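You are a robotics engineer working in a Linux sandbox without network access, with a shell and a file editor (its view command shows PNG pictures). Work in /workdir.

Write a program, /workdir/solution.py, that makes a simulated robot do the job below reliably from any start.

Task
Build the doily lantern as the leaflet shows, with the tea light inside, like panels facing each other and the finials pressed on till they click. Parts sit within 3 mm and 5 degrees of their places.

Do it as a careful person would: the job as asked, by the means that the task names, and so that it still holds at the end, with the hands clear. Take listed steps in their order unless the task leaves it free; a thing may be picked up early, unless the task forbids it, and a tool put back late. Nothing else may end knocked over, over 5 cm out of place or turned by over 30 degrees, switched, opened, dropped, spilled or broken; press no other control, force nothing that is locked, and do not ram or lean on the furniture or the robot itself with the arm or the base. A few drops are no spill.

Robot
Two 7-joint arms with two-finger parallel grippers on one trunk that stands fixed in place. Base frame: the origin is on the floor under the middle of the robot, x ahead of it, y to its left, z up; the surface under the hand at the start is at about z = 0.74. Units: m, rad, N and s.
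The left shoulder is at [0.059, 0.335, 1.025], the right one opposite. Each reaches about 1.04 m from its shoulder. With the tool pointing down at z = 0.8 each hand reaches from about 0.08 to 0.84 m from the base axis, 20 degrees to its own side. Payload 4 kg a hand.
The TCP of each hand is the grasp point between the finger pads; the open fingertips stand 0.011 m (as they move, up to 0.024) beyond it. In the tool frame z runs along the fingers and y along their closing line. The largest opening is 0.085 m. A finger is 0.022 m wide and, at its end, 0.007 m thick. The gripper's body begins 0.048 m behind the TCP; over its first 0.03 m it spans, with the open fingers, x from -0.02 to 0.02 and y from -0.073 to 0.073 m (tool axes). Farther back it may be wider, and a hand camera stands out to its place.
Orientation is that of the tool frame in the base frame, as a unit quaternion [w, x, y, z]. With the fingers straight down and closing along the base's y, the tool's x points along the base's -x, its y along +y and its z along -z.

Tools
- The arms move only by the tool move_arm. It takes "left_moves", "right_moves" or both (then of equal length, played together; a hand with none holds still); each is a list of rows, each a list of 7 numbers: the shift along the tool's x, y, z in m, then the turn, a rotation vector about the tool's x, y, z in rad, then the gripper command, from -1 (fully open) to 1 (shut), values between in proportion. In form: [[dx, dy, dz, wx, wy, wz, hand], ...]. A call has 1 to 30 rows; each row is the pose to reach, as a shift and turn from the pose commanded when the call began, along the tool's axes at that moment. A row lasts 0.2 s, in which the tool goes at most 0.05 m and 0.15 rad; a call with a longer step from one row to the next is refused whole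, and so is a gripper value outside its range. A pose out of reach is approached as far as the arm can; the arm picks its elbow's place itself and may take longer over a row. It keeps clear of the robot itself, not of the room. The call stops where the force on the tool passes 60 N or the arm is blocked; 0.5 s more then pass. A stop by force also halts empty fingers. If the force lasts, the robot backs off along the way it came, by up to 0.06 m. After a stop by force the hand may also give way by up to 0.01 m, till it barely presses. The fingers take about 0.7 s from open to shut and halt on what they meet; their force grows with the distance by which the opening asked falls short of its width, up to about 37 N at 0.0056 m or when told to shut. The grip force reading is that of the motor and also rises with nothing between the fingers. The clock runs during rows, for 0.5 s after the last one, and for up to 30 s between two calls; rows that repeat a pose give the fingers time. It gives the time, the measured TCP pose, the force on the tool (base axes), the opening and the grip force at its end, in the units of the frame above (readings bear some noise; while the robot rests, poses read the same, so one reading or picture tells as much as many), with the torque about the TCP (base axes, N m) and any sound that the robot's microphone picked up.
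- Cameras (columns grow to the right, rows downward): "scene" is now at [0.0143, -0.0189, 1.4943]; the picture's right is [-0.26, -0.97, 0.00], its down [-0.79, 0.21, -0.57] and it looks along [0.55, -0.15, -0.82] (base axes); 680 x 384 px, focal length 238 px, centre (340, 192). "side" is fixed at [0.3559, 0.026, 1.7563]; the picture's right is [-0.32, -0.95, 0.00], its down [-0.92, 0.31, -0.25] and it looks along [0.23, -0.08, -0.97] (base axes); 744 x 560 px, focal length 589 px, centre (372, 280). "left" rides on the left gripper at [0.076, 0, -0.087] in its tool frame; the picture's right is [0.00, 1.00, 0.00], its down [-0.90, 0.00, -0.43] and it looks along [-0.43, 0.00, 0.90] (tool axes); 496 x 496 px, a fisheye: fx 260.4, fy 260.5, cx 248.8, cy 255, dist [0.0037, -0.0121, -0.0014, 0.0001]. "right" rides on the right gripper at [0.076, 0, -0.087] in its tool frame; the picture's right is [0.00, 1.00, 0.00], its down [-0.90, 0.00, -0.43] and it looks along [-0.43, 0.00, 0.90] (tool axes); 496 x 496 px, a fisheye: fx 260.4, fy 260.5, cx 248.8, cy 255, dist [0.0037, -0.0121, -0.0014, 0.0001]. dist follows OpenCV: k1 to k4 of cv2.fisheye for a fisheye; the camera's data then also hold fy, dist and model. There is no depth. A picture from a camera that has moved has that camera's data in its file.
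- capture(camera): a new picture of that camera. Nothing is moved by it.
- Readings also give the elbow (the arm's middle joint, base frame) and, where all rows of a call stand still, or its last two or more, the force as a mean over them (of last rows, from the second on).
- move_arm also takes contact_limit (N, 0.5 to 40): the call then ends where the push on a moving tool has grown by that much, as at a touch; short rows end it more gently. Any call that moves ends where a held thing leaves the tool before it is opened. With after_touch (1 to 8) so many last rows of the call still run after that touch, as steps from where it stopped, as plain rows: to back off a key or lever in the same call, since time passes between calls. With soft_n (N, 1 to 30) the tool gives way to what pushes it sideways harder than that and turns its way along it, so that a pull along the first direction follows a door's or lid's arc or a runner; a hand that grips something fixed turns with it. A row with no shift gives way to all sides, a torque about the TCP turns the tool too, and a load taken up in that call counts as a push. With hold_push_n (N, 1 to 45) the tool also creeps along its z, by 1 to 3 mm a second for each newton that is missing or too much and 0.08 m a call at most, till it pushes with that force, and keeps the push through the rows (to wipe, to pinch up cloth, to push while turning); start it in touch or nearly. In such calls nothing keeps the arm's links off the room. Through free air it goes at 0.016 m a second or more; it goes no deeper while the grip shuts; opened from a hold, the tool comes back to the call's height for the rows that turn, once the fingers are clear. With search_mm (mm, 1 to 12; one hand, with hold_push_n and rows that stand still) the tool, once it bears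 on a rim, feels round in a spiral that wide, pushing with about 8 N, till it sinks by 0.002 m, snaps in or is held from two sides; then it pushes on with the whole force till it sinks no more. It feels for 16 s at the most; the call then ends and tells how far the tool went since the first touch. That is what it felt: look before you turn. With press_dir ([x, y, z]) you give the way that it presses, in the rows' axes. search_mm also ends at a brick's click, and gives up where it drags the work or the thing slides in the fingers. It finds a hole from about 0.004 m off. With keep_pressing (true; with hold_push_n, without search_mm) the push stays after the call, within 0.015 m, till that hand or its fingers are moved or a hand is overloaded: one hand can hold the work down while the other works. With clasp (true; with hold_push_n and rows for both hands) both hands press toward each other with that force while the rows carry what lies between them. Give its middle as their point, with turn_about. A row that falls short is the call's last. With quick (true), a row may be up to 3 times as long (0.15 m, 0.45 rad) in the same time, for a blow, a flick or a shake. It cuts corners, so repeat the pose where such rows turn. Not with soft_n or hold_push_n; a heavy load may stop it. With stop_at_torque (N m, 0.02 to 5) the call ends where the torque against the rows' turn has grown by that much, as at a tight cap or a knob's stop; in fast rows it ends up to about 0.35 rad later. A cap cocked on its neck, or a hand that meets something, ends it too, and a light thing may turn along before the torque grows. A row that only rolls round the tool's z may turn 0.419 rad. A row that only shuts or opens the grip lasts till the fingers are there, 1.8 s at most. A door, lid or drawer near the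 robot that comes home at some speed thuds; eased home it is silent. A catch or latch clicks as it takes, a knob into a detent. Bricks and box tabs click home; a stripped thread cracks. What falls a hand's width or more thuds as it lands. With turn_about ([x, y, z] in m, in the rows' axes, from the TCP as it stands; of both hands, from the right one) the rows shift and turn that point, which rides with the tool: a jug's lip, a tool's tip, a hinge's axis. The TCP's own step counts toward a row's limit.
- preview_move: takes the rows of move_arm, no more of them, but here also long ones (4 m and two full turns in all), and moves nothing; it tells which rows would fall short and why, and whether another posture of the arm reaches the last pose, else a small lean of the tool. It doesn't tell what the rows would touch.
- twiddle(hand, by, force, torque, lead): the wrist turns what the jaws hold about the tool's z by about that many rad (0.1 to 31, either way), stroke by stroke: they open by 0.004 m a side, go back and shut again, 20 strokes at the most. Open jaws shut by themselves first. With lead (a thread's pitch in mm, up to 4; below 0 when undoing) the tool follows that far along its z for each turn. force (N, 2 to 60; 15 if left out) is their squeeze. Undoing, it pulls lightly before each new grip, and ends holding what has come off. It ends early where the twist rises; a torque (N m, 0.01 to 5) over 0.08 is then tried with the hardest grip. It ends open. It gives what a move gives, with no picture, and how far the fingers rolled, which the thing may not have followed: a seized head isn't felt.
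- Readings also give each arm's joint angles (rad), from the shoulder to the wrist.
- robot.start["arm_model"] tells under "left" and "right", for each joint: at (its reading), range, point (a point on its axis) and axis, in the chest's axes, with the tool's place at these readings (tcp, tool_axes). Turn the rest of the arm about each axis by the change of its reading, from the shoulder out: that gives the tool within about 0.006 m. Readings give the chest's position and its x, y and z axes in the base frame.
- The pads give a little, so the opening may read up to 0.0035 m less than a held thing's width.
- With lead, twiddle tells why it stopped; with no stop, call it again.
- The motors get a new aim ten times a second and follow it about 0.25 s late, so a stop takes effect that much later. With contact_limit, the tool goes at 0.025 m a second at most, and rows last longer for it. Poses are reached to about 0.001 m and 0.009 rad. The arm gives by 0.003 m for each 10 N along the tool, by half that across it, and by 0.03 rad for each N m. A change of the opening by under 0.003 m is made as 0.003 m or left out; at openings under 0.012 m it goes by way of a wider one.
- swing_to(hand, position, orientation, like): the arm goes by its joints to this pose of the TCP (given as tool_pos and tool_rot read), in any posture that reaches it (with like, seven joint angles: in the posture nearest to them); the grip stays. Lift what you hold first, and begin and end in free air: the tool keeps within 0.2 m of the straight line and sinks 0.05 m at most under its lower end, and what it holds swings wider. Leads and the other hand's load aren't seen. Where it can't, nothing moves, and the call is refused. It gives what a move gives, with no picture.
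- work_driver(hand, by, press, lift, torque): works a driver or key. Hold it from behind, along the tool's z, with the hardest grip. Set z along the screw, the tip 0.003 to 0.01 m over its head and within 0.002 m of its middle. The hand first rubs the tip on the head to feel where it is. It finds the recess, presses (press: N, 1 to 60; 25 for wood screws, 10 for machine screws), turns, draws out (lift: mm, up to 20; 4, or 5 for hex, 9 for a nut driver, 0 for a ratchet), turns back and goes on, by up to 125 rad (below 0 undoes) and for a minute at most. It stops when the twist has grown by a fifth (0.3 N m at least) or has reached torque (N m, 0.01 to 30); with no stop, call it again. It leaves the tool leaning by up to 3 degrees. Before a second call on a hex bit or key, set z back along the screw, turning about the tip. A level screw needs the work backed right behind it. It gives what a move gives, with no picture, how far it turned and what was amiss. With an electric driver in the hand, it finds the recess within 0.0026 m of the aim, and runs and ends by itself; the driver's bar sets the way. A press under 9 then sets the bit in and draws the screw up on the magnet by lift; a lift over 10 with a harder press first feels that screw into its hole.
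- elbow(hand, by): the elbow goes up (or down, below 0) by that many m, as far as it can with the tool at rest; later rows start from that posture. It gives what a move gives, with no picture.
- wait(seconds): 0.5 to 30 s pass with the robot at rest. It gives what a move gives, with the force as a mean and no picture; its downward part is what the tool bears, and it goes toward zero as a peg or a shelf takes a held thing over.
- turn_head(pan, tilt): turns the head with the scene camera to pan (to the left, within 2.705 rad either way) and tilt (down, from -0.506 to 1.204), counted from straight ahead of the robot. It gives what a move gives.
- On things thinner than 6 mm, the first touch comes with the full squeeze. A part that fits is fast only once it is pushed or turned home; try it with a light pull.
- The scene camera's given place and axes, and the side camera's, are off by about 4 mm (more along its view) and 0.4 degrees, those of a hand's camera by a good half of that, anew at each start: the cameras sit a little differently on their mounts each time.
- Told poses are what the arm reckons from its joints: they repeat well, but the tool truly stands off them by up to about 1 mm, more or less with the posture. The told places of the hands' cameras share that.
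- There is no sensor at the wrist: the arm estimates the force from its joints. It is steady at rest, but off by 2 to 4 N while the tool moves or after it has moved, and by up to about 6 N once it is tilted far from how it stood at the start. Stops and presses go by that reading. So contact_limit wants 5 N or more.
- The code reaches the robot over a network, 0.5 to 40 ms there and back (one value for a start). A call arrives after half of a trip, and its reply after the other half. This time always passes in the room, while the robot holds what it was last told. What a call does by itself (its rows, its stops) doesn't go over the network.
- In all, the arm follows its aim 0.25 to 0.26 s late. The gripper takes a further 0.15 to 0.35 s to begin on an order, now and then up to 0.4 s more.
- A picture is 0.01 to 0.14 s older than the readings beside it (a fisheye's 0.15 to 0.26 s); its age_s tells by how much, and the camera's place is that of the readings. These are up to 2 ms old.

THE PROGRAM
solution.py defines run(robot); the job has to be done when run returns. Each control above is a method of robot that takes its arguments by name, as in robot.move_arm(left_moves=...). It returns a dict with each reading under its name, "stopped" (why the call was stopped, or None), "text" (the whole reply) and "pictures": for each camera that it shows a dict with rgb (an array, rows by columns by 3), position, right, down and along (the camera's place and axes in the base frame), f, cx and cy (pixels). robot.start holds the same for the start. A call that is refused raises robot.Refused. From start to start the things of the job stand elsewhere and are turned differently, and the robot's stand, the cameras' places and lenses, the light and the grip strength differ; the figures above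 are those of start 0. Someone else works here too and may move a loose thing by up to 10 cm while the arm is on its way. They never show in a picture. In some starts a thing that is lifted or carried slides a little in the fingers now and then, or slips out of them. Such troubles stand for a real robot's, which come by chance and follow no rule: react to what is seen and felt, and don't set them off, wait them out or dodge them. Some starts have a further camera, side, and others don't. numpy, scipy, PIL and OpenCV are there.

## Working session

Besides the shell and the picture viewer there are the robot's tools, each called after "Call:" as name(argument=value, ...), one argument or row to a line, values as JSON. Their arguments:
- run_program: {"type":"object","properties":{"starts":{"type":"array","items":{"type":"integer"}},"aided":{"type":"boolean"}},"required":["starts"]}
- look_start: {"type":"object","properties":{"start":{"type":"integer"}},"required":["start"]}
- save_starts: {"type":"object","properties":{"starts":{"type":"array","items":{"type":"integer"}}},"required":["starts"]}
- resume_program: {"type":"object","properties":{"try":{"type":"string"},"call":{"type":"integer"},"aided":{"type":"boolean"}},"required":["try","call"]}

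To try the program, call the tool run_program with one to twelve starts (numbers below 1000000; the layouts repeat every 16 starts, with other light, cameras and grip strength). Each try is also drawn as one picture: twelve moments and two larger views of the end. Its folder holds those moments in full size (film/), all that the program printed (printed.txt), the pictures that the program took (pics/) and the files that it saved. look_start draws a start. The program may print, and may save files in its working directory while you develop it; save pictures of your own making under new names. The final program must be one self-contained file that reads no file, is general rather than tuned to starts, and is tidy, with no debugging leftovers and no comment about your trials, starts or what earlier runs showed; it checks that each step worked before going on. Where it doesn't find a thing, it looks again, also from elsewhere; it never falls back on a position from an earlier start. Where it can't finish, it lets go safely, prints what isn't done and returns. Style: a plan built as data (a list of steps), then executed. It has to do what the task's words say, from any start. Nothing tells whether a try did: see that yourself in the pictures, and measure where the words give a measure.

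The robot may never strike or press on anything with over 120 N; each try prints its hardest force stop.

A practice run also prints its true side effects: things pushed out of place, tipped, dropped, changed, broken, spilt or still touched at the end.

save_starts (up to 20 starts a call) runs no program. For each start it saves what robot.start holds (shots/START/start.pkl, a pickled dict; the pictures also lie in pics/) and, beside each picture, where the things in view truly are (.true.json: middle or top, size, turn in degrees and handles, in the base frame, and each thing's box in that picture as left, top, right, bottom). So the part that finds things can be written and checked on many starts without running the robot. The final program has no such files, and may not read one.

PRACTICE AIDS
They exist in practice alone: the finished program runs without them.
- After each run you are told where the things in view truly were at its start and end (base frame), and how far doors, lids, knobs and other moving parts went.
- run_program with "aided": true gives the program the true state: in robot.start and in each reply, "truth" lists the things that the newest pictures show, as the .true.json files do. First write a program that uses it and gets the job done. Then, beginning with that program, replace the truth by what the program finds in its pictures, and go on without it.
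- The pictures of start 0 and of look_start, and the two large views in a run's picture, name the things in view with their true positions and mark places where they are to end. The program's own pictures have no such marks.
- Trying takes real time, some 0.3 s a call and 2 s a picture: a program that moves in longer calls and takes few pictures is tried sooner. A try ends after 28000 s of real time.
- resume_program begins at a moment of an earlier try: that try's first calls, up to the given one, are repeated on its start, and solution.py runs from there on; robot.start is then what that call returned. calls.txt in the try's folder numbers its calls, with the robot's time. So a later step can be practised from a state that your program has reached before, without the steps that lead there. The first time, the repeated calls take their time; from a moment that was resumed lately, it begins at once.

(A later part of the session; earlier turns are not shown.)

```bash
cd /workdir/dev; cat p0_math.py p1_shape.py p1b_parts.py
```

```text
import contextlib
import functools
import itertools

import cv2
import numpy as np
from scipy import ndimage
from scipy.spatial import ConvexHull
from scipy.spatial.transform import Rotation

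MM = 0.001
DEG = np.pi / 180
TABLE = 0.74
EX, EY, EZ = np.eye(3)


# ---------------------------------------------------------------- poses (4 x 4 matrices)

def rotation(vector):
    return Rotation.from_rotvec(vector).as_matrix()


def rotvec(R):
    return Rotation.from_matrix(R[:3, :3]).as_rotvec()


def pose(p=(0, 0, 0), R=None):
    T = np.eye(4)
    T[:3, 3] = p
    if R is not None:
        T[:3, :3] = R[:3, :3]
    return T


def turn(axis, angle):
    return pose(R=rotation(np.asarray(axis, float) * angle))


def spins(count):
    return [turn(EZ, 2 * np.pi * k / count) for k in range(count)]


def flat_pose(x, y, z, yaw=0.0):
    return pose((x, y, z), rotation(EZ * yaw))


def inv(T):
    return pose(-T[:3, :3].T @ T[:3, 3], T[:3, :3].T)


def apply(T, points):
    return np.asarray(points, float) @ T[:3, :3].T + T[:3, 3]


def shifted(T, d):
    return pose(T[:3, 3] + d, T)


def raised(T, h):
    return shifted(T, EZ * h)


def about(point, R):
    """The motion that turns things round a point."""
    return pose(point, R) @ pose(-point)


def levelled(T):
    return flat_pose(*T[:3, 3], heading(T[:, 0]))


def blend(A, B, s):
    w = rotvec(A[:3, :3].T @ B[:3, :3])
    return pose(A[:3, 3] + s * (B[:3, 3] - A[:3, 3]), A[:3, :3] @ rotation(s * w))


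def gap(A, B):
    """Distance and angle between two poses."""
    return norm(A[:3, 3] - B[:3, 3]), norm(rotvec(A[:3, :3].T @ B[:3, :3]))


def norm(v):
    return np.linalg.norm(v, axis=-1)


def unit(v):
    return v / np.maximum(norm(v), 1e-12)[..., None]


def wrap(angle, period=2 * np.pi):
    return (angle + period / 2) % period - period / 2


def heading(v):
    return np.arctan2(v[1], v[0])


def first(option):
    return option[0]


def lean(T):
    """Angle between a pose's z axis and the vertical."""
    return np.arccos(np.clip(T[2, 2], -1, 1))


# ---------------------------------------------------------------- shapes

WHITE, TAN, BROWN, BRASS, DARK, PINK, BLUE, BLACK, WAX, TEAL = range(10)
COLOURS = np.array([(1, 1, 1), (.92, .78, .56), (.52, .35, .28), (.80, .58, .16), (.14, .10, .08),
                    (.88, .52, .62), (.34, .52, .74), (.2, .2, .2), (1.1, 1.1, 1.08), (.25, .6, .62)])
SKIN = 0.03 * MM


class Solid:
    """A convex piece of one material: its planes, and samples along its edges."""

    def __init__(self, corners, material, edged=True, spacing=3 * MM):
        self.corners, self.material = np.asarray(corners, float), material
        hull = ConvexHull(self.corners)
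        planes, self.faces = hull.equations, hull.simplices
        self.planes = planes[np.unique(planes.round(7) + 0.0, axis=0, return_index=True)[1]]
        self.edges = []
        for i, (face, beside) in enumerate(zip(hull.simplices, hull.neighbors)):
            for k, j in enumerate(beside):
                if edged and j > i and planes[i, :3] @ planes[j, :3] < 0.9999:
                    a, b = self.corners[np.delete(face, k)]
                    if norm(b - a) > 0.5 * MM:
                        n = int(np.ceil(norm(b - a) / spacing))
                        self.edges += [(a + (b - a) * (s + .5) / n, unit(b - a), planes[i, :3], planes[j, :3])
                                       for s in range(n)]

    def skin(self, spacing=5 * MM):
        """Points all over the surface."""
        points = [self.corners]
        for a, b, c in self.corners[self.faces]:
            u, v = np.meshgrid(*[np.linspace(0, 1, int(norm(p - a) / spacing) + 2) for p in (b, c)])
            points.append(a + np.outer(u[u + v <= 1], b - a) + np.outer(v[u + v <= 1], c - a))
        return np.vstack(points)


def thinned(points, cell):
    return points[np.unique(np.floor(points / cell), axis=0, return_index=True)[1]]


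def box(x, y, z, material, **kw):
    """Each of x, y and z is a half size or a (low, high) pair."""
    spans = [(-s, s) if np.isscalar(s) else s for s in (x, y, z)]
    return Solid(list(itertools.product(*spans)), material, **kw)


def lathe(profile, material, at=(0, 0), sides=20, **kw):
    """A solid of revolution about z from (radius, height) pairs."""
    angles = np.arange(sides) * 2 * np.pi / sides
    grow = 2 / (1 + np.cos(np.pi / sides))
    return Solid([(at[0] + grow * r * np.cos(a), at[1] + grow * r * np.sin(a), z)
                  for r, z in profile for a in angles], material, **kw)


def dome(radius, z0, height, steps=4):
    return [(radius * np.cos(a), z0 + height * np.sin(a)) for a in np.linspace(0, 1.4, steps + 1)]


class Shape:
    def __init__(self, *solids):
        self.solids = solids
        self.planes = np.vstack([s.planes for s in solids])
        self.first = np.cumsum([0] + [len(s.planes) for s in solids[:-1]])
        self.materials = np.array([s.material for s in solids])
        self.edges = np.array([e for s in solids for e in s.edges]).reshape(-1, 4, 3)
        self.edge_materials = np.array([s.material for s in solids for _ in s.edges], int)
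        self.corners = np.vstack([s.corners for s in solids])
        self.middle = (self.corners.min(0) + self.corners.max(0)) / 2
        self.radius = norm(self.corners - self.middle).max()
        self.boxes = np.array([(s.corners.min(0), s.corners.max(0)) for s in solids])
        self.skin = np.vstack([thinned(self.corners, 3 * MM), thinned(np.vstack([s.skin() for s in solids]), 8 * MM)])

    def cast(self, origin, rays):
        """Depth and material of the first hit of each ray, in the shape's own frame."""
        depth, material = np.full(len(rays), np.inf), np.zeros(len(rays), int)
        near = norm(np.cross(rays, self.middle - origin)) < self.radius
        if near.any():
            slope = rays[near] @ self.planes[:, :3].T
            slope[np.abs(slope) < 1e-12] = 1e-12
            t = -(self.planes[:, :3] @ origin + self.planes[:, 3]) / slope
            enter = np.maximum.reduceat(np.where(slope < 0, t, -np.inf), self.first, axis=1)
            leave = np.minimum.reduceat(np.where(slope > 0, t, np.inf), self.first, axis=1)
            enter[(enter > leave) | (enter < 0)] = np.inf
            depth[near], material[near] = enter.min(1), self.materials[enter.argmin(1)]
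        return depth, material


class Body:
    """A shape whose local pose is counted from its parent: another body, a hand, or None for the room.

    A part remembers its slot in a rack, the place that it was last taken from and the seat that it was brought to.
    """

    def __init__(self, name, shape, local, parent=None):
        self.name, self.shape, self.local, self.parent = name, shape, local, parent
        self.slot = self.origin = self.seat = None

    @property
    def T(self):
        return self.local if self.parent is None else self.parent.T @ self.local

    @property
    def middle(self):
        return apply(self.T, self.shape.middle)

    @property
    def held(self):
        return self.parent is not None and (not isinstance(self.parent, Body) or self.parent.held)

    def put(self, T, parent=None):
        self.local, self.parent = T if parent is None else inv(parent.T) @ T, parent

    def lineage(self):
        """This body and the bodies that carry it."""
        return [self] + (self.parent.lineage() if isinstance(self.parent, Body) else [])

    def seen_at(self, view):
        return self.local if self.parent is None else self.parent.seen_at(view) @ self.local


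def cast(placed, eye, rays):
    """Depth, material and index of the first of the placed shapes (shape, pose) that each ray meets."""
    depth = np.full(len(rays), np.inf)
    material, index = np.full(len(rays), WHITE), np.full(len(rays), -1)
    for i, (shape, T) in enumerate(placed):
        d, m = shape.cast(apply(inv(T), eye), rays @ T[:3, :3])
        hit = d < depth
        depth[hit], material[hit], index[hit] = d[hit], m[hit], i
    return depth, material, index


def in_sight(placed, eye, points):
    """Which of these points, lying on a surface or in free air, can be seen from the eye."""
    flat = points.reshape(-1, 3)
    return (cast(placed, eye, unit(flat - eye))[0] > norm(flat - eye) - 3 * MM).reshape(points.shape[:-1])


# ---------------------------------------------------------------- the kit

PANELS = ('pink panel', 'blue panel')
CORNERS = [(-1, -1), (1, -1), (1, 1), (-1, 1)]
PITCH = 0.046
DECK = 0.028
POST_LENGTH, PIN_TOP = 0.130, 0.1493
PANEL_HEIGHT = 0.109
RACK_FLOOR = 0.005
LEAFLET_LEAN = 30 * DEG


def mark(x, y, z, half, material):
    """A square patch on a level face."""
    return box((x - half, x + half), (y - half, y + half), (z, z + SKIN), material)


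def block(x, y, height):
    """A dark block whose outline counts only round its top, since its foot merges with its shadow."""
    return box(x, y, (0, height - SKIN), BROWN, edged=False), box(x, y, (height - SKIN, height), BROWN)


def panel_shape(paper):
    return Shape(box(.041, .0016, (0, PANEL_HEIGHT), TAN),
                 *[box(.0307, sorted((s * .0016, s * (.0016 + SKIN))), (.0075, .1015), paper) for s in (1, -1)])


SHAPES = {
    'base': Shape(*block(.064, .064, DECK),
                  lathe([(.0218 - SKIN, DECK), (.0218 - SKIN, .0354 - SKIN)], BROWN, sides=28, edged=False),
                  lathe([(.0218, .0354 - SKIN), (.0218, .0354)], BRASS, sides=28),
                  lathe([(.0195, .0354), (.0195, .0354 + SKIN)], BROWN, edged=False),
                  *[mark(a * PITCH, b * PITCH, DECK, .0094, DARK) for a, b in CORNERS]),
    'tea light': Shape(lathe([(.019, 0), (.019, .017)], WAX, sides=32),
                       lathe([(.002, .017), (.004, .024), (.0005, .037)], BRASS, sides=10)),
    'post': Shape(box(.009, .009, (0, POST_LENGTH), TAN),
                  lathe([(.004, POST_LENGTH)] + dome(.004, PIN_TOP - .004, .004, 3), TAN, sides=12)),
    'pink panel': panel_shape(PINK),
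    'blue panel': panel_shape(BLUE),
    'roof': Shape(box(.064, .064, (0, .007), BROWN),
                  Solid([(a * r, b * r, z) for a, b in CORNERS for r, z in ((.030, .007), (.006, .026))], BROWN),
                  lathe([(.0102, .030), (.0102, .043)], BRASS, edged=False),
                  lathe([(.0102 + SKIN, .043)] + dome(.0102 + SKIN, .0433, .0047), BRASS),
                  *[lathe([(.0046, .007), (.0046, .007 + SKIN)], DARK, at=(a * PITCH, b * PITCH), sides=12)
                    for a, b in CORNERS]),
    'finial': Shape(lathe([(.0079, 0)] + dome(.0079, .011, .011), BRASS, spacing=2 * MM),
                    lathe([(.0042, -SKIN), (.0042, 0)], DARK, sides=12)),
    'post rack': Shape(*block(.028, .093, .0215)),
    'panel rack': Shape(*block(.045, .0775, .018)),
    'leaflet': Shape(box((-.002, .002), .25, (0, .31), WHITE, edged=False)),
}
LYING = turn(EY, np.pi / 2)


# ---------------------------------------------------------------- the gripper's shape

DOWN = pose(R=np.diag([-1., 1., -1.]))
LENS = pose((0.0758, 0, -0.0874), rotation(EY * -25.5 * DEG) @ rotation(EZ * 90 * DEG))
OPEN = 0.085
PAD = 0.011
OPEN_PADS = Shape(*[box(.0106, sorted((s * .0425, s * .0496)), (-.0295, .008), BLACK, spacing=1.5 * MM)
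                    for s in (1, -1)])


def tool_axes(azimuth, tilt):
    """The tool pointing down and then tilted toward the azimuth; its camera is on the side behind."""
    return turn(EZ, azimuth) @ turn(EY, -tilt) @ DOWN


def tip_length(width):
    """How far the fingertips stand beyond the TCP at an opening."""
    return 0.0240 - 0.0130 * (max(width - 0.010, 0) / 0.075) ** 2.3


def hand_boxes(width):
    """Boxes that hold the gripper and its camera, as low and high corners in the tool frame."""
    tip, y = tip_length(width), width / 2
    finger = [((-PAD, y, tip - .038), (PAD, y + .0075, tip)),
              ((-.012, y, tip - .045), (.012, y + .013, tip - .007)),
              ((-.016, y, tip - .045), (.016, y + .022, tip - .028)),
              ((-.020, y, -.060), (.020, y + .033, tip - .038))]
    other = [((lo[0], -hi[1], lo[2]), (hi[0], -lo[1], hi[2])) for lo, hi in finger]
    wide = .064 + .13 * width
    body = [((-.020, -wide, -.095), (.020, wide, -.048)), ((-.030, -.045, -.100), (.030, .045, -.060)),
            ((-.040, -.040, -.135), (.040, .040, -.092)), ((-.058, -.020, -.122), (-.033, .020, -.080)),
            ((.060, -.020, -.120), (.100, .020, -.080)), ((.035, -.020, -.128), (.070, .020, -.104)),
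            ((.030, -.048, -.162), (.083, .048, -.133))]
    return np.array(finger + other + body)


@functools.lru_cache(None)
def hand_shape(width):
    """What of the gripper can stand in a camera's way."""
    tip, y = tip_length(width) - 0.001, width / 2
    solids = [box(.02, .0375, (-.08, -.048), BLACK, edged=False), box(.04, .04, (-.30, -.135), BLACK, edged=False)]
    for s in (1, -1):
        solids.append(box(.0105, sorted((s * (y + .0005), s * (y + .006))), (tip - .0375, tip - .004), BLACK,
                          edged=False))
        for link in (((.008, y + .006, tip - .006), (.008, y + .011, tip - .009), (.014, y + .002, tip - .038),
                      (.014, y + .022, tip - .034)),
                     ((.02, y + .001, tip - .04), (.015, y + .032, tip - .036), (.02, .005, -.08), (.02, .075, -.08),
                      (.02, y + .04, tip - .05))):
            solids.append(Solid([(a * x, s * b, z) for a in (1, -1) for x, b, z in link], BLACK, edged=False))
    return Shape(*solids)
```

```bash
cd /workdir/dev; cat p2_view.py p3_arm.py
```

```text
# ---------------------------------------------------------------- pictures and the fitting of shapes to them

PLAIN_TOP = np.array([(.28, -.57), (.98, .45)])


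class Mount:
    """How a camera truly sits, counted from where it is said to sit."""

    def __init__(self):
        self.local = np.eye(4)


class View:
    """One picture, with its camera and the state of both hands."""

    def __init__(self, camera, picture, mount, tools, widths):
        self.camera, self.mount, self.tools, self.widths = camera, mount, tools, widths
        axes = np.column_stack([picture[k] for k in ('right', 'down', 'along')])
        self.told = pose(picture['position'], Rotation.from_matrix(axes).as_matrix())
        self.local = np.eye(4)
        self.focal = np.array([picture['f'], picture.get('fy', picture['f'])], float)
        self.centre = np.array([picture['cx'], picture['cy']], float)
        self.dist = np.array(picture['dist']) if picture.get('model') == 'fisheye' else None
        self.rgb = np.asarray(picture['rgb'], np.float32)
        self.size = np.array(self.rgb.shape[1::-1])
        self.image = self.rgb / self.white()
        self.linear = self.image ** 2.2
        self.nearest, self.known, self.remote = None, None, {}

    def white(self):
        """The colour of the table top, the commonest light colour in the picture."""
        pixels = self.rgb[::4, ::4].reshape(-1, 3)
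        light = pixels[pixels.min(1) > 0.6 * np.percentile(pixels.min(1), 90)]
        return np.maximum(np.median(light, axis=0), 1) if len(light) else np.ones(3, np.float32)

    def classes(self):
        """The material that each pixel's colour suggests."""
        r, g, b = np.moveaxis(cv2.GaussianBlur(self.image, (0, 0), 0.6) + 0.03, 2, 0)
        u, w, light = np.log(g / r), np.log(b / g), np.maximum(r, b)
        strength, hue = np.hypot(u, w), np.arctan2(w, u) / DEG
        grey = strength < 0.055 + 0.025 / light
        return np.select([grey & (light > 0.55), grey, light < 0.24, (hue > -60) & (hue < 20),
                          (hue >= 20) & (hue < 100), (hue >= 100) | (hue < -176), (w < -0.45) & (hue > -122),
                          (hue > -133) & (light > 0.42)],
                         [WHITE, BLACK, DARK, TEAL, BLUE, PINK, BRASS, TAN], BROWN).astype(np.uint8)

    def allow_for(self, bodies):
        """Notes, on a coarse grid, how near the grippers and these bodies come and which materials they show."""
        pixels = np.moveaxis(np.mgrid[2:self.size[1] + 2:4, 2:self.size[0] + 2:4][::-1], 0, -1)
        hits = cast(self.placed(bodies), self.eye, self.rays(pixels.reshape(-1, 2)))
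        depth, material, index = [a.reshape(pixels.shape[:2]) for a in hits]
        depth[ndimage.binary_dilation(index >= len(bodies))] = 0
        self.nearest, self.remote = ndimage.minimum_filter(depth, 3), {}
        self.known = np.array([ndimage.binary_dilation((index >= 0) & ((material == m) | (m == WHITE)))
                               for m in range(len(COLOURS))])

    def probe(self, points, wanted):
        """For each point the material seen, the pixels from there to a wanted one, and whether that tells anything."""
        known = self.known[list(wanted)].any(0)
        if wanted not in self.remote:
            explained = known.repeat(4, 0).repeat(4, 1)[:self.size[1], :self.size[0]]
            self.remote[wanted] = ndimage.distance_transform_edt(explained | ~np.isin(self.classes, wanted)).astype('f2')
        pixels = self.project(points)
        column, row = np.moveaxis(np.clip(pixels.round(), 0, self.size - 1).astype(int), -1, 0)
        seen, cell = self.classes[row, column], (row // 4, column // 4)
        masked = (self.nearest[cell] < norm(points - self.eye) - .015) | known[cell]
        return seen, self.remote[wanted][row, column], self.inside(pixels) & (seen != BLACK) & ~masked

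    @property
    def T(self):
        return self.told @ self.mount.local @ self.local

    @property
    def eye(self):
        return self.T[:3, 3]

    def placed(self, bodies):
        """The shapes and poses of these bodies and of both grippers when the picture was taken."""
        return ([(b.shape, b.seen_at(self)) for b in bodies]
                + [(hand_shape(round(self.widths[name], 3)), T) for name, T in self.tools.items()])

    def shows(self, bodies, points):
        return in_sight(self.placed(bodies), self.eye, points) & self.inside(self.project(points))

    def bend(self, angle):
        return angle * (1 + sum(k * angle ** (2 * i + 2) for i, k in enumerate(self.dist)))

    def project(self, points):
        c = apply(inv(self.T), points)
        r = np.maximum(norm(c[..., :2]), 1e-9)
        angle = np.minimum(np.arctan2(r, c[..., 2]), 1.45)
        radius = np.tan(angle) if self.dist is None else self.bend(angle)
        return c[..., :2] * (radius / r)[..., None] * self.focal + self.centre

    def rays(self, pixels):
        d = (np.asarray(pixels, float) - self.centre) / self.focal
        radius = np.maximum(norm(d), 1e-9)
        if self.dist is None:
            angle = np.arctan(radius)
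        else:
            grid = np.linspace(0, 1.45, 600)
            angle = np.interp(radius, self.bend(grid), grid)
        c = np.concatenate([d * (np.sin(angle) / radius)[..., None], np.cos(angle)[..., None]], -1)
        return c @ self.T[:3, :3].T

    def onto(self, pixels, height):
        """Where the rays of these pixels meet a level plane."""
        rays, origin = self.rays(pixels), self.eye
        return origin + rays * ((height - origin[2]) / np.minimum(rays[..., 2], -1e-3))[..., None]

    def inside(self, pixels, margin=4):
        ok = np.all((pixels > margin) & (pixels < self.size - 1 - margin), -1)
        return ok if self.dist is None else ok & (norm((pixels - self.centre) / self.focal) < 0.99)

    def sample(self, pixels, image=None):
        image = self.image if image is None else image
        at = [pixels[..., 1], pixels[..., 0]]
        if image.ndim == 2:
            return ndimage.map_coordinates(image, at, order=1, mode='nearest')
        return np.stack([self.sample(pixels, image[..., c]) for c in range(image.shape[2])], -1)


def find_edges(view, body, scene, reach):
    """Looks for the body's outline within reach pixels of where its pose puts it.

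    Returns the outline samples that should be visible (in the body's frame), their normals in the
    picture, the pixels at which an edge was found, and a weight that is 0 where there was none.
    """
    T, eye, edges = body.seen_at(view), view.eye, body.shape.edges
    sight = unit(apply(inv(T), eye) - edges[:, 0])
    facing = np.einsum('nij,nj->ni', edges[:, 2:], sight)
    keep = (facing.max(1) > 0) & (facing.min(1) <= 0) & (norm(np.cross(edges[:, 1], sight)) > 0.25)
    keep &= view.inside(view.project(apply(T, edges[:, 0])), reach + 3)
    edges, inner = edges[keep], body.shape.edge_materials[keep]
    points = apply(T, edges[:, 0])
    pixels = view.project(points)
    tangent = unit(view.project(apply(T, edges[:, 0] + 1e-5 * edges[:, 1])) - pixels)
    normal = tangent[:, ::-1] * (1, -1)
    outward = view.project(apply(T, edges[:, 0] + 1e-5 * (edges[:, 2] + edges[:, 3]))) - pixels
    normal *= np.sign(np.sum(normal * outward, 1))[:, None]
    probes = pixels + normal * np.array([-2.5, -0.4, 0.7, 2.5])[:, None, None]
    hits = cast(view.placed(scene), eye, view.rays(probes.reshape(-1, 2)))
    depth, material, index = [a.reshape(4, -1) for a in hits]
    own = index == scene.index(body)
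    keep = own[1] & (material[1] == inner) & (material[2] == material[3])
    keep &= np.all(own | (depth > norm(points - eye) - 2 * MM), 0)
    keep &= np.abs(depth[1] - norm(points - eye)) < 12 * MM
    step = COLOURS[material[2]] - COLOURS[inner]
    ground = view.onto(pixels, TABLE)[:, :2]
    busy = np.where(index[2] < 0, np.any((ground < PLAIN_TOP[0]) | (ground > PLAIN_TOP[1]), 1), material[2] == WHITE)
    shaded = (index[2] < 0) & ~busy & (inner == TAN) & (points[:, 2] < TABLE + .06)
    step[shaded] -= step[shaded].mean(1, keepdims=True)
    keep &= norm(step) > 0.1
    edges, pixels, tangent, normal, step, busy, shaded = [
        a[keep] for a in (edges, pixels, tangent, normal, step, busy, shaded)]
    offsets = np.arange(-reach - 1.5, reach + 1.51, 0.5)
    grid = (pixels[:, None, None] + normal[:, None, None] * offsets[:, None, None]
            + tangent[:, None, None] * np.array([-1.5, -0.5, 0.5, 1.5])[:, None])
    profile = view.sample(grid).mean(2)
    change = profile[:, 3:] - profile[:, :-3]
    slope = np.where(busy[:, None], norm(change), np.einsum('nsc,nc->ns', change, unit(step)))
    pale = (inner == WAX)[keep]
    slope[pale] = 3 * np.abs(slope[pale])
    offsets = offsets[:-3] + 0.75
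    mid = slope[:, 1:-1]
    peaks = np.where((mid >= slope[:, :-2]) & (mid >= slope[:, 2:]), mid, 0)
    strength = np.minimum(peaks, 0.6 * norm(step)[:, None] + 0.1 * peaks)
    best = np.argmax(strength * np.exp(-0.5 * (offsets[1:-1] / reach) ** 2), 1)
    rows = np.arange(len(best))
    light = view.sample(grid, view.linear).mean(2)
    rise = light[:, 3:] - light[:, :-3]
    around = np.clip(best[:, None] + np.arange(-1, 4), 0, len(offsets) - 1)
    hue = np.where(shaded[:, None], step, rise[rows, best + 1])
    rise = np.einsum('nsc,nc->ns', rise[rows[:, None], around], unit(hue))
    top = np.argmax(rise[:, 1:-1], 1)
    a, b, c = (rise[rows, top + k] for k in range(3))
    shift = offsets[around[rows, top + 1]] + np.clip(0.25 * (c - a) / np.maximum(2 * b - a - c, 1e-6), -0.3, 0.3)
    weight = np.clip((peaks[rows, best] - 0.03) / 0.12, 0, 1)
    return edges[:, 0], normal, pixels + normal * shift[:, None], weight


def screw_rows(T, points, gradient):
    """Derivative of residuals by a small shift and turn in the axes of T."""
    return np.hstack([gradient @ T[:3, :3], np.cross(points - T[:3, 3], gradient) @ T[:3, :3]])


def spread(shift, angle):
    """Prior deviations of a pose: mm along and degrees about its own axes."""
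    return np.concatenate([np.broadcast_to(shift, 3) * MM, np.broadcast_to(angle, 3) * DEG])


def fit(views, free, scene, anchors=(), reaches=(6, 4, 2.5, 2)):
    """Fits poses to the edges in the views.

    free maps bodies, mounts and views to prior deviations; anchors are bodies whose edges count
    although they stay. Returns for each body how many samples of its outline were found and expected.
    """
    items = list(free)
    slot = {item: slice(6 * i, 6 * i + 6) for i, item in enumerate(items)}
    start = {item: item.local.copy() for item in items}
    prior = 1 / np.concatenate([free[item] for item in items]) ** 2
    bodies = [b for b in items if isinstance(b, Body)] + list(anchors)
    scene = list(scene) + [b for b in bodies if b not in scene]
    for reach in reaches:
        found = [(v, b) + find_edges(v, b, scene, reach) for v in views for b in bodies]
        found = [f for f in found if len(f[2])]
        for scale in (reach / 2, reach / 3, reach / 4, reach / 4):
            drift = np.concatenate([np.r_[D[:3, 3], rotvec(D)] for D in (inv(start[i]) @ i.local for i in items)])
            H, g = np.diag(prior), prior * drift
            tally = {b: np.zeros(2) for b in bodies}
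            for view, body, local, normal, target, weight in found:
                T = body.seen_at(view)
                points = apply(T, local)
                moved = view.project(points + 1e-6 * np.vstack([np.zeros(3), np.eye(3)])[:, None])
                miss = np.sum((moved[0] - target) * normal, 1)
                gradient = np.sum((moved[1:] - moved[0]) * normal, 2).T / 1e-6
                J = np.zeros((len(miss), len(g)))
                for item in set(body.lineage()).intersection(slot):
                    J[:, slot[item]] = screw_rows(item.seen_at(view), points, gradient)
                for item in {view, view.mount}.intersection(slot):
                    J[:, slot[item]] = -screw_rows(view.T, points, gradient)
                w = weight / (1 + (miss / scale) ** 2) ** 2
                H, g = H + J.T @ (J * w[:, None]), g + J.T @ (w * miss)
                tally[body] += np.sum((weight > 0.1) / (1 + miss ** 4)), len(miss)
            delta = -np.linalg.solve(H, g)
            for item in items:
                d = delta[slot[item]]
                item.local = item.local @ pose(d[:3], rotation(d[3:]))
    return tally


def share(tally, *bodies):
    """The share of the bodies' outlines that a fit has found."""
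    found, expected = np.sum([tally[b] for b in bodies], 0)
    return found / max(expected, 8)


# ---------------------------------------------------------------- the arms

SWAYS = [(0, 0, 0), (1, 0, 0), (0, 1, 0), (-1, 0, 0), (0, -1, 0), (1, 1, 0), (-1, -1, 0)]


class Trouble(Exception):
    """A step did not go as planned."""


class Astray(Trouble):
    """A thing is not where it was thought to be."""

    def __init__(self, body, why):
        super().__init__(f'the {body.name} {why}')
        self.body = body


def rotations(axis, angles):
    return Rotation.from_rotvec(np.outer(angles, axis)).as_matrix()


def zyz(R):
    return np.column_stack([np.arctan2(R[:, 1, 2], R[:, 0, 2]), np.arccos(np.clip(R[:, 2, 2], -1, 1)),
                            np.arctan2(R[:, 2, 1], -R[:, 2, 0])])


class Kinematics:
    """Forward and inverse kinematics of one arm, good enough to choose among its postures."""

    SWIVELS = np.arange(-60, 61, 7.5) * DEG

    def __init__(self, model, chest):
        self.rest, self.range = np.array(model['at']), np.array(model['range'])
        self.points = apply(chest, model['point'])
        self.axes = unit(np.array(model['axis']) @ chest[:3, :3].T)
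        self.tool = chest @ pose(model['tcp'], Rotation.from_matrix(np.array(model['tool_axes']).T).as_matrix())
        joints, axes, tool = [a[0] for a in self.forward(np.zeros((1, 7)))]
        self.signs = np.sign([axes[i, 1 if i % 2 else 2] for i in range(7)])
        self.upright = tool[:3, :3]
        self.shoulder = np.r_[joints[0, :2], joints[1, 2]]
        self.upper, self.fore, self.wrist = np.diff(np.r_[joints[1::2, 2], tool[2, 3]])

    def within(self, q):
        return np.clip(q, self.range[:, 0] + .1, self.range[:, 1] - .1)

    def forward(self, q):
        """Joint points, joint axes and tool poses for rows of joint angles."""
        T = np.tile(np.eye(4), (len(q), 1, 1))
        joints, axes = [], []
        for point, axis, angles in zip(self.points, self.axes, (q - self.rest).T):
            joints.append(T[:, :3, :3] @ point + T[:, :3, 3])
            axes.append(T[:, :3, :3] @ axis)
            step = np.tile(np.eye(4), (len(q), 1, 1))
            step[:, :3, :3] = rotations(axis, angles)
            step[:, :3, 3] = point - step[:, :3, :3] @ point
            T = T @ step
        return np.stack(joints, 1), np.stack(axes, 1), T @ self.tool

    def tool_at(self, q):
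        return self.forward(q[None])[2][0]

    def inverse(self, T):
        """For each swivel of the elbow: joint angles, elbow, wrist and the least room left to a limit."""
        wrist = T[:3, 3] - self.wrist * T[:3, 2]
        span, along = norm(wrist - self.shoulder), unit(wrist - self.shoulder)
        bend = np.arccos(np.clip((span ** 2 - self.upper ** 2 - self.fore ** 2) / (2 * self.upper * self.fore),
                                 -1, 0.9999))
        rise = np.arctan2(self.fore * np.sin(bend), self.upper + self.fore * np.cos(bend))
        up = unit(EZ - along[2] * along)
        out = np.outer(np.cos(self.SWIVELS), up) + np.outer(np.sin(self.SWIVELS), np.cross(up, along))
        z, y = np.cos(rise) * along + np.sin(rise) * out, np.cross(out, along)
        upper = np.stack([np.cross(y, z), y, z], -1)
        hand = np.swapaxes(upper @ rotation(EY * bend), 1, 2) @ T[:3, :3] @ self.upright.T
        shoulder = zyz(upper)
        back = np.abs(shoulder[:, 0]) + np.abs(shoulder[:, 2]) > np.pi
        shoulder[back] = wrap(shoulder[back] * (1, -1, 1) + (np.pi, 0, np.pi))
        q = np.column_stack([shoulder, np.full(len(z), bend), zyz(hand)]) * self.signs
        room = np.minimum(q - self.range[:, 0], self.range[:, 1] - q)
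        room[:, 3] = np.minimum(room[:, 3], bend - 0.35)
        room = np.minimum(room.min(1), np.abs(q[:, [1, 5]]).min(1) - 0.05)
        return q, self.shoulder + self.upper * z, wrist, room


class Hand:
    """One arm's readings and its basic moves. T is the measured pose of the tool and aim the commanded one."""

    def __init__(self, rig, name, model, chest):
        self.rig, self.name, self.side = rig, name, 1 if name == 'left' else -1
        self.kinematics = Kinematics(model, chest)
        self.mount, self.command, self.aim = Mount(), -1.0, None
        self.load, self.grip, self.held_width = None, None, 0.0

    def read(self, reply):
        w, x, y, z = reply[self.name + '_tool_rot']
        self.T = pose(reply[self.name + '_tool_pos'], Rotation.from_quat([x, y, z, w]).as_matrix())
        self.q = np.array(reply[self.name + '_joint angles'])
        self.elbow = np.array(reply[self.name + '_elbow'])
        self.force = np.array(reply[self.name + '_ft_force'])
        self.width = reply[self.name + '_width']
        if self.aim is None:
            self.aim = self.T

    def seen_at(self, view):
        return view.tools[self.name]

    def play(self, path, **options):
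        """One call of move_arm through these poses."""
        steps = [inv(self.aim) @ T for T in path]
        rows = [[*map(float, D[:3, 3]), *map(float, rotvec(D)), self.command] for D in steps]
        reply = self.rig.call('move_arm', **{self.name + '_moves': rows}, **options)
        if 'hold_push_n' in options:
            self.aim = self.T
        elif reply['stopped']:
            line = [blend(A, B, s) for A, B in zip([self.aim] + path, path) for s in np.linspace(0, 1, 21)]
            self.aim = min(line, key=lambda T: norm(T[:3, 3] - self.T[:3, 3]))
        else:
            self.aim = path[-1]
        self.rig.check_loads()
        return reply

    def move(self, *poses, step=0.03, **options):
        """Goes straight through the poses; returns why it was stopped, or None."""
        path, last = [], self.aim
        for T in poses:
            distance, angle = gap(last, T)
            n = max(1, int(np.ceil(max(distance / step, angle / min(0.13, 4 * step)))))
            path += [blend(last, T, (k + 1) / n) for k in range(n)]
            last = T
        for first in range(0, len(path), 30):
            stopped = self.play(path[first:first + 30], **options)['stopped']
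            if stopped:
                return stopped

    def settle(self, T, point):
        """Goes to a pose. As the joints move in steps, it tries slight leans until a carried point is on the spot."""
        misses = [np.zeros(3)]
        for sway in SWAYS:
            self.move(shifted(about(point, turn(sway, 0.25 * DEG)) @ T, -np.mean(misses, 0)))
            miss = apply(self.T @ inv(T), point) - point
            misses.append(miss + np.mean(misses, 0))
            if norm(miss[:2]) < 0.35 * MM:
                break
        log('    settle', len(misses) - 1, (miss * 1000).round(1))

    def stay(self, n=1, **options):
        return self.play([self.aim] * n, **options)

    def open_to(self, width):
        self.command = float(np.clip(1 - 2 * width / OPEN, -1, 1))
        self.stay()

    def rise(self, height):
        """Goes straight up by as much of the height as the arm can."""
        for h in np.linspace(height, 0, 4, endpoint=False):
            if self.kinematics.inverse(raised(self.aim, h))[3].max() > 0:
                return self.move(raised(self.aim, h), step=.01, contact_limit=10)

    def swing(self, T, q):
        """Goes by the joints to a pose, in the posture nearest to q."""
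        x, y, z, w = map(float, Rotation.from_matrix(T[:3, :3]).as_quat())
        stopped = self.rig.call('swing_to', hand=self.name, position=[float(v) for v in T[:3, 3]],
                                orientation=[w, x, y, z], like=[float(v) for v in q])['stopped']
        self.aim = self.T if stopped else T
        self.rig.check_loads()
        if stopped:
            raise Trouble(f'the {self.name} arm was stopped on its way: {stopped}')


class Rig:
    """The robot: both hands and the cameras."""

    def __init__(self, robot):
        self.robot, self.clicks, start = robot, 0, robot.start
        chest = pose(start['chest position'], np.array(start['chest axes']).T)
        self.hands = {n: Hand(self, n, start['arm_model'][n], chest) for n in ('left', 'right')}
        self.left, self.right = self.hands['left'], self.hands['right']
        self.left.other, self.right.other = self.right, self.left
        self.take(start)

    def take(self, reply):
        for hand in self.hands.values():
            hand.read(reply)

    def call(self, control, **arguments):
        reply = getattr(self.robot, control)(**arguments)
        self.take(reply)
        self.clicks += any(line.startswith('heard') and ('snap' in line or 'click' in line)
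                           for line in reply['text'].splitlines())
        return reply

    def check_loads(self):
        for hand in self.hands.values():
            body = hand.load
            if body and hand.width < max(hand.held_width - 0.004, 0.0012):
                hand.load = None
                body.put(body.T)
                raise Astray(body, 'slipped out of the fingers')

    def look(self, *cameras):
        """One view from each of the cameras."""
        tools = {n: h.T for n, h in self.hands.items()}
        widths = {n: h.width for n, h in self.hands.items()}
        views = []
        for camera in cameras:
            picture = self.robot.capture(camera=camera)['pictures'][camera]
            view = View(camera, picture, self.hands[camera].mount if camera in tools else Mount(), tools, widths)
            if camera in tools:
                hand = self.hands[camera]
                tools[camera] = hand.T = pose(hand.T[:3, 3], view.told @ inv(LENS))
                view.told = hand.T @ LENS
            views.append(view)
        return views
```

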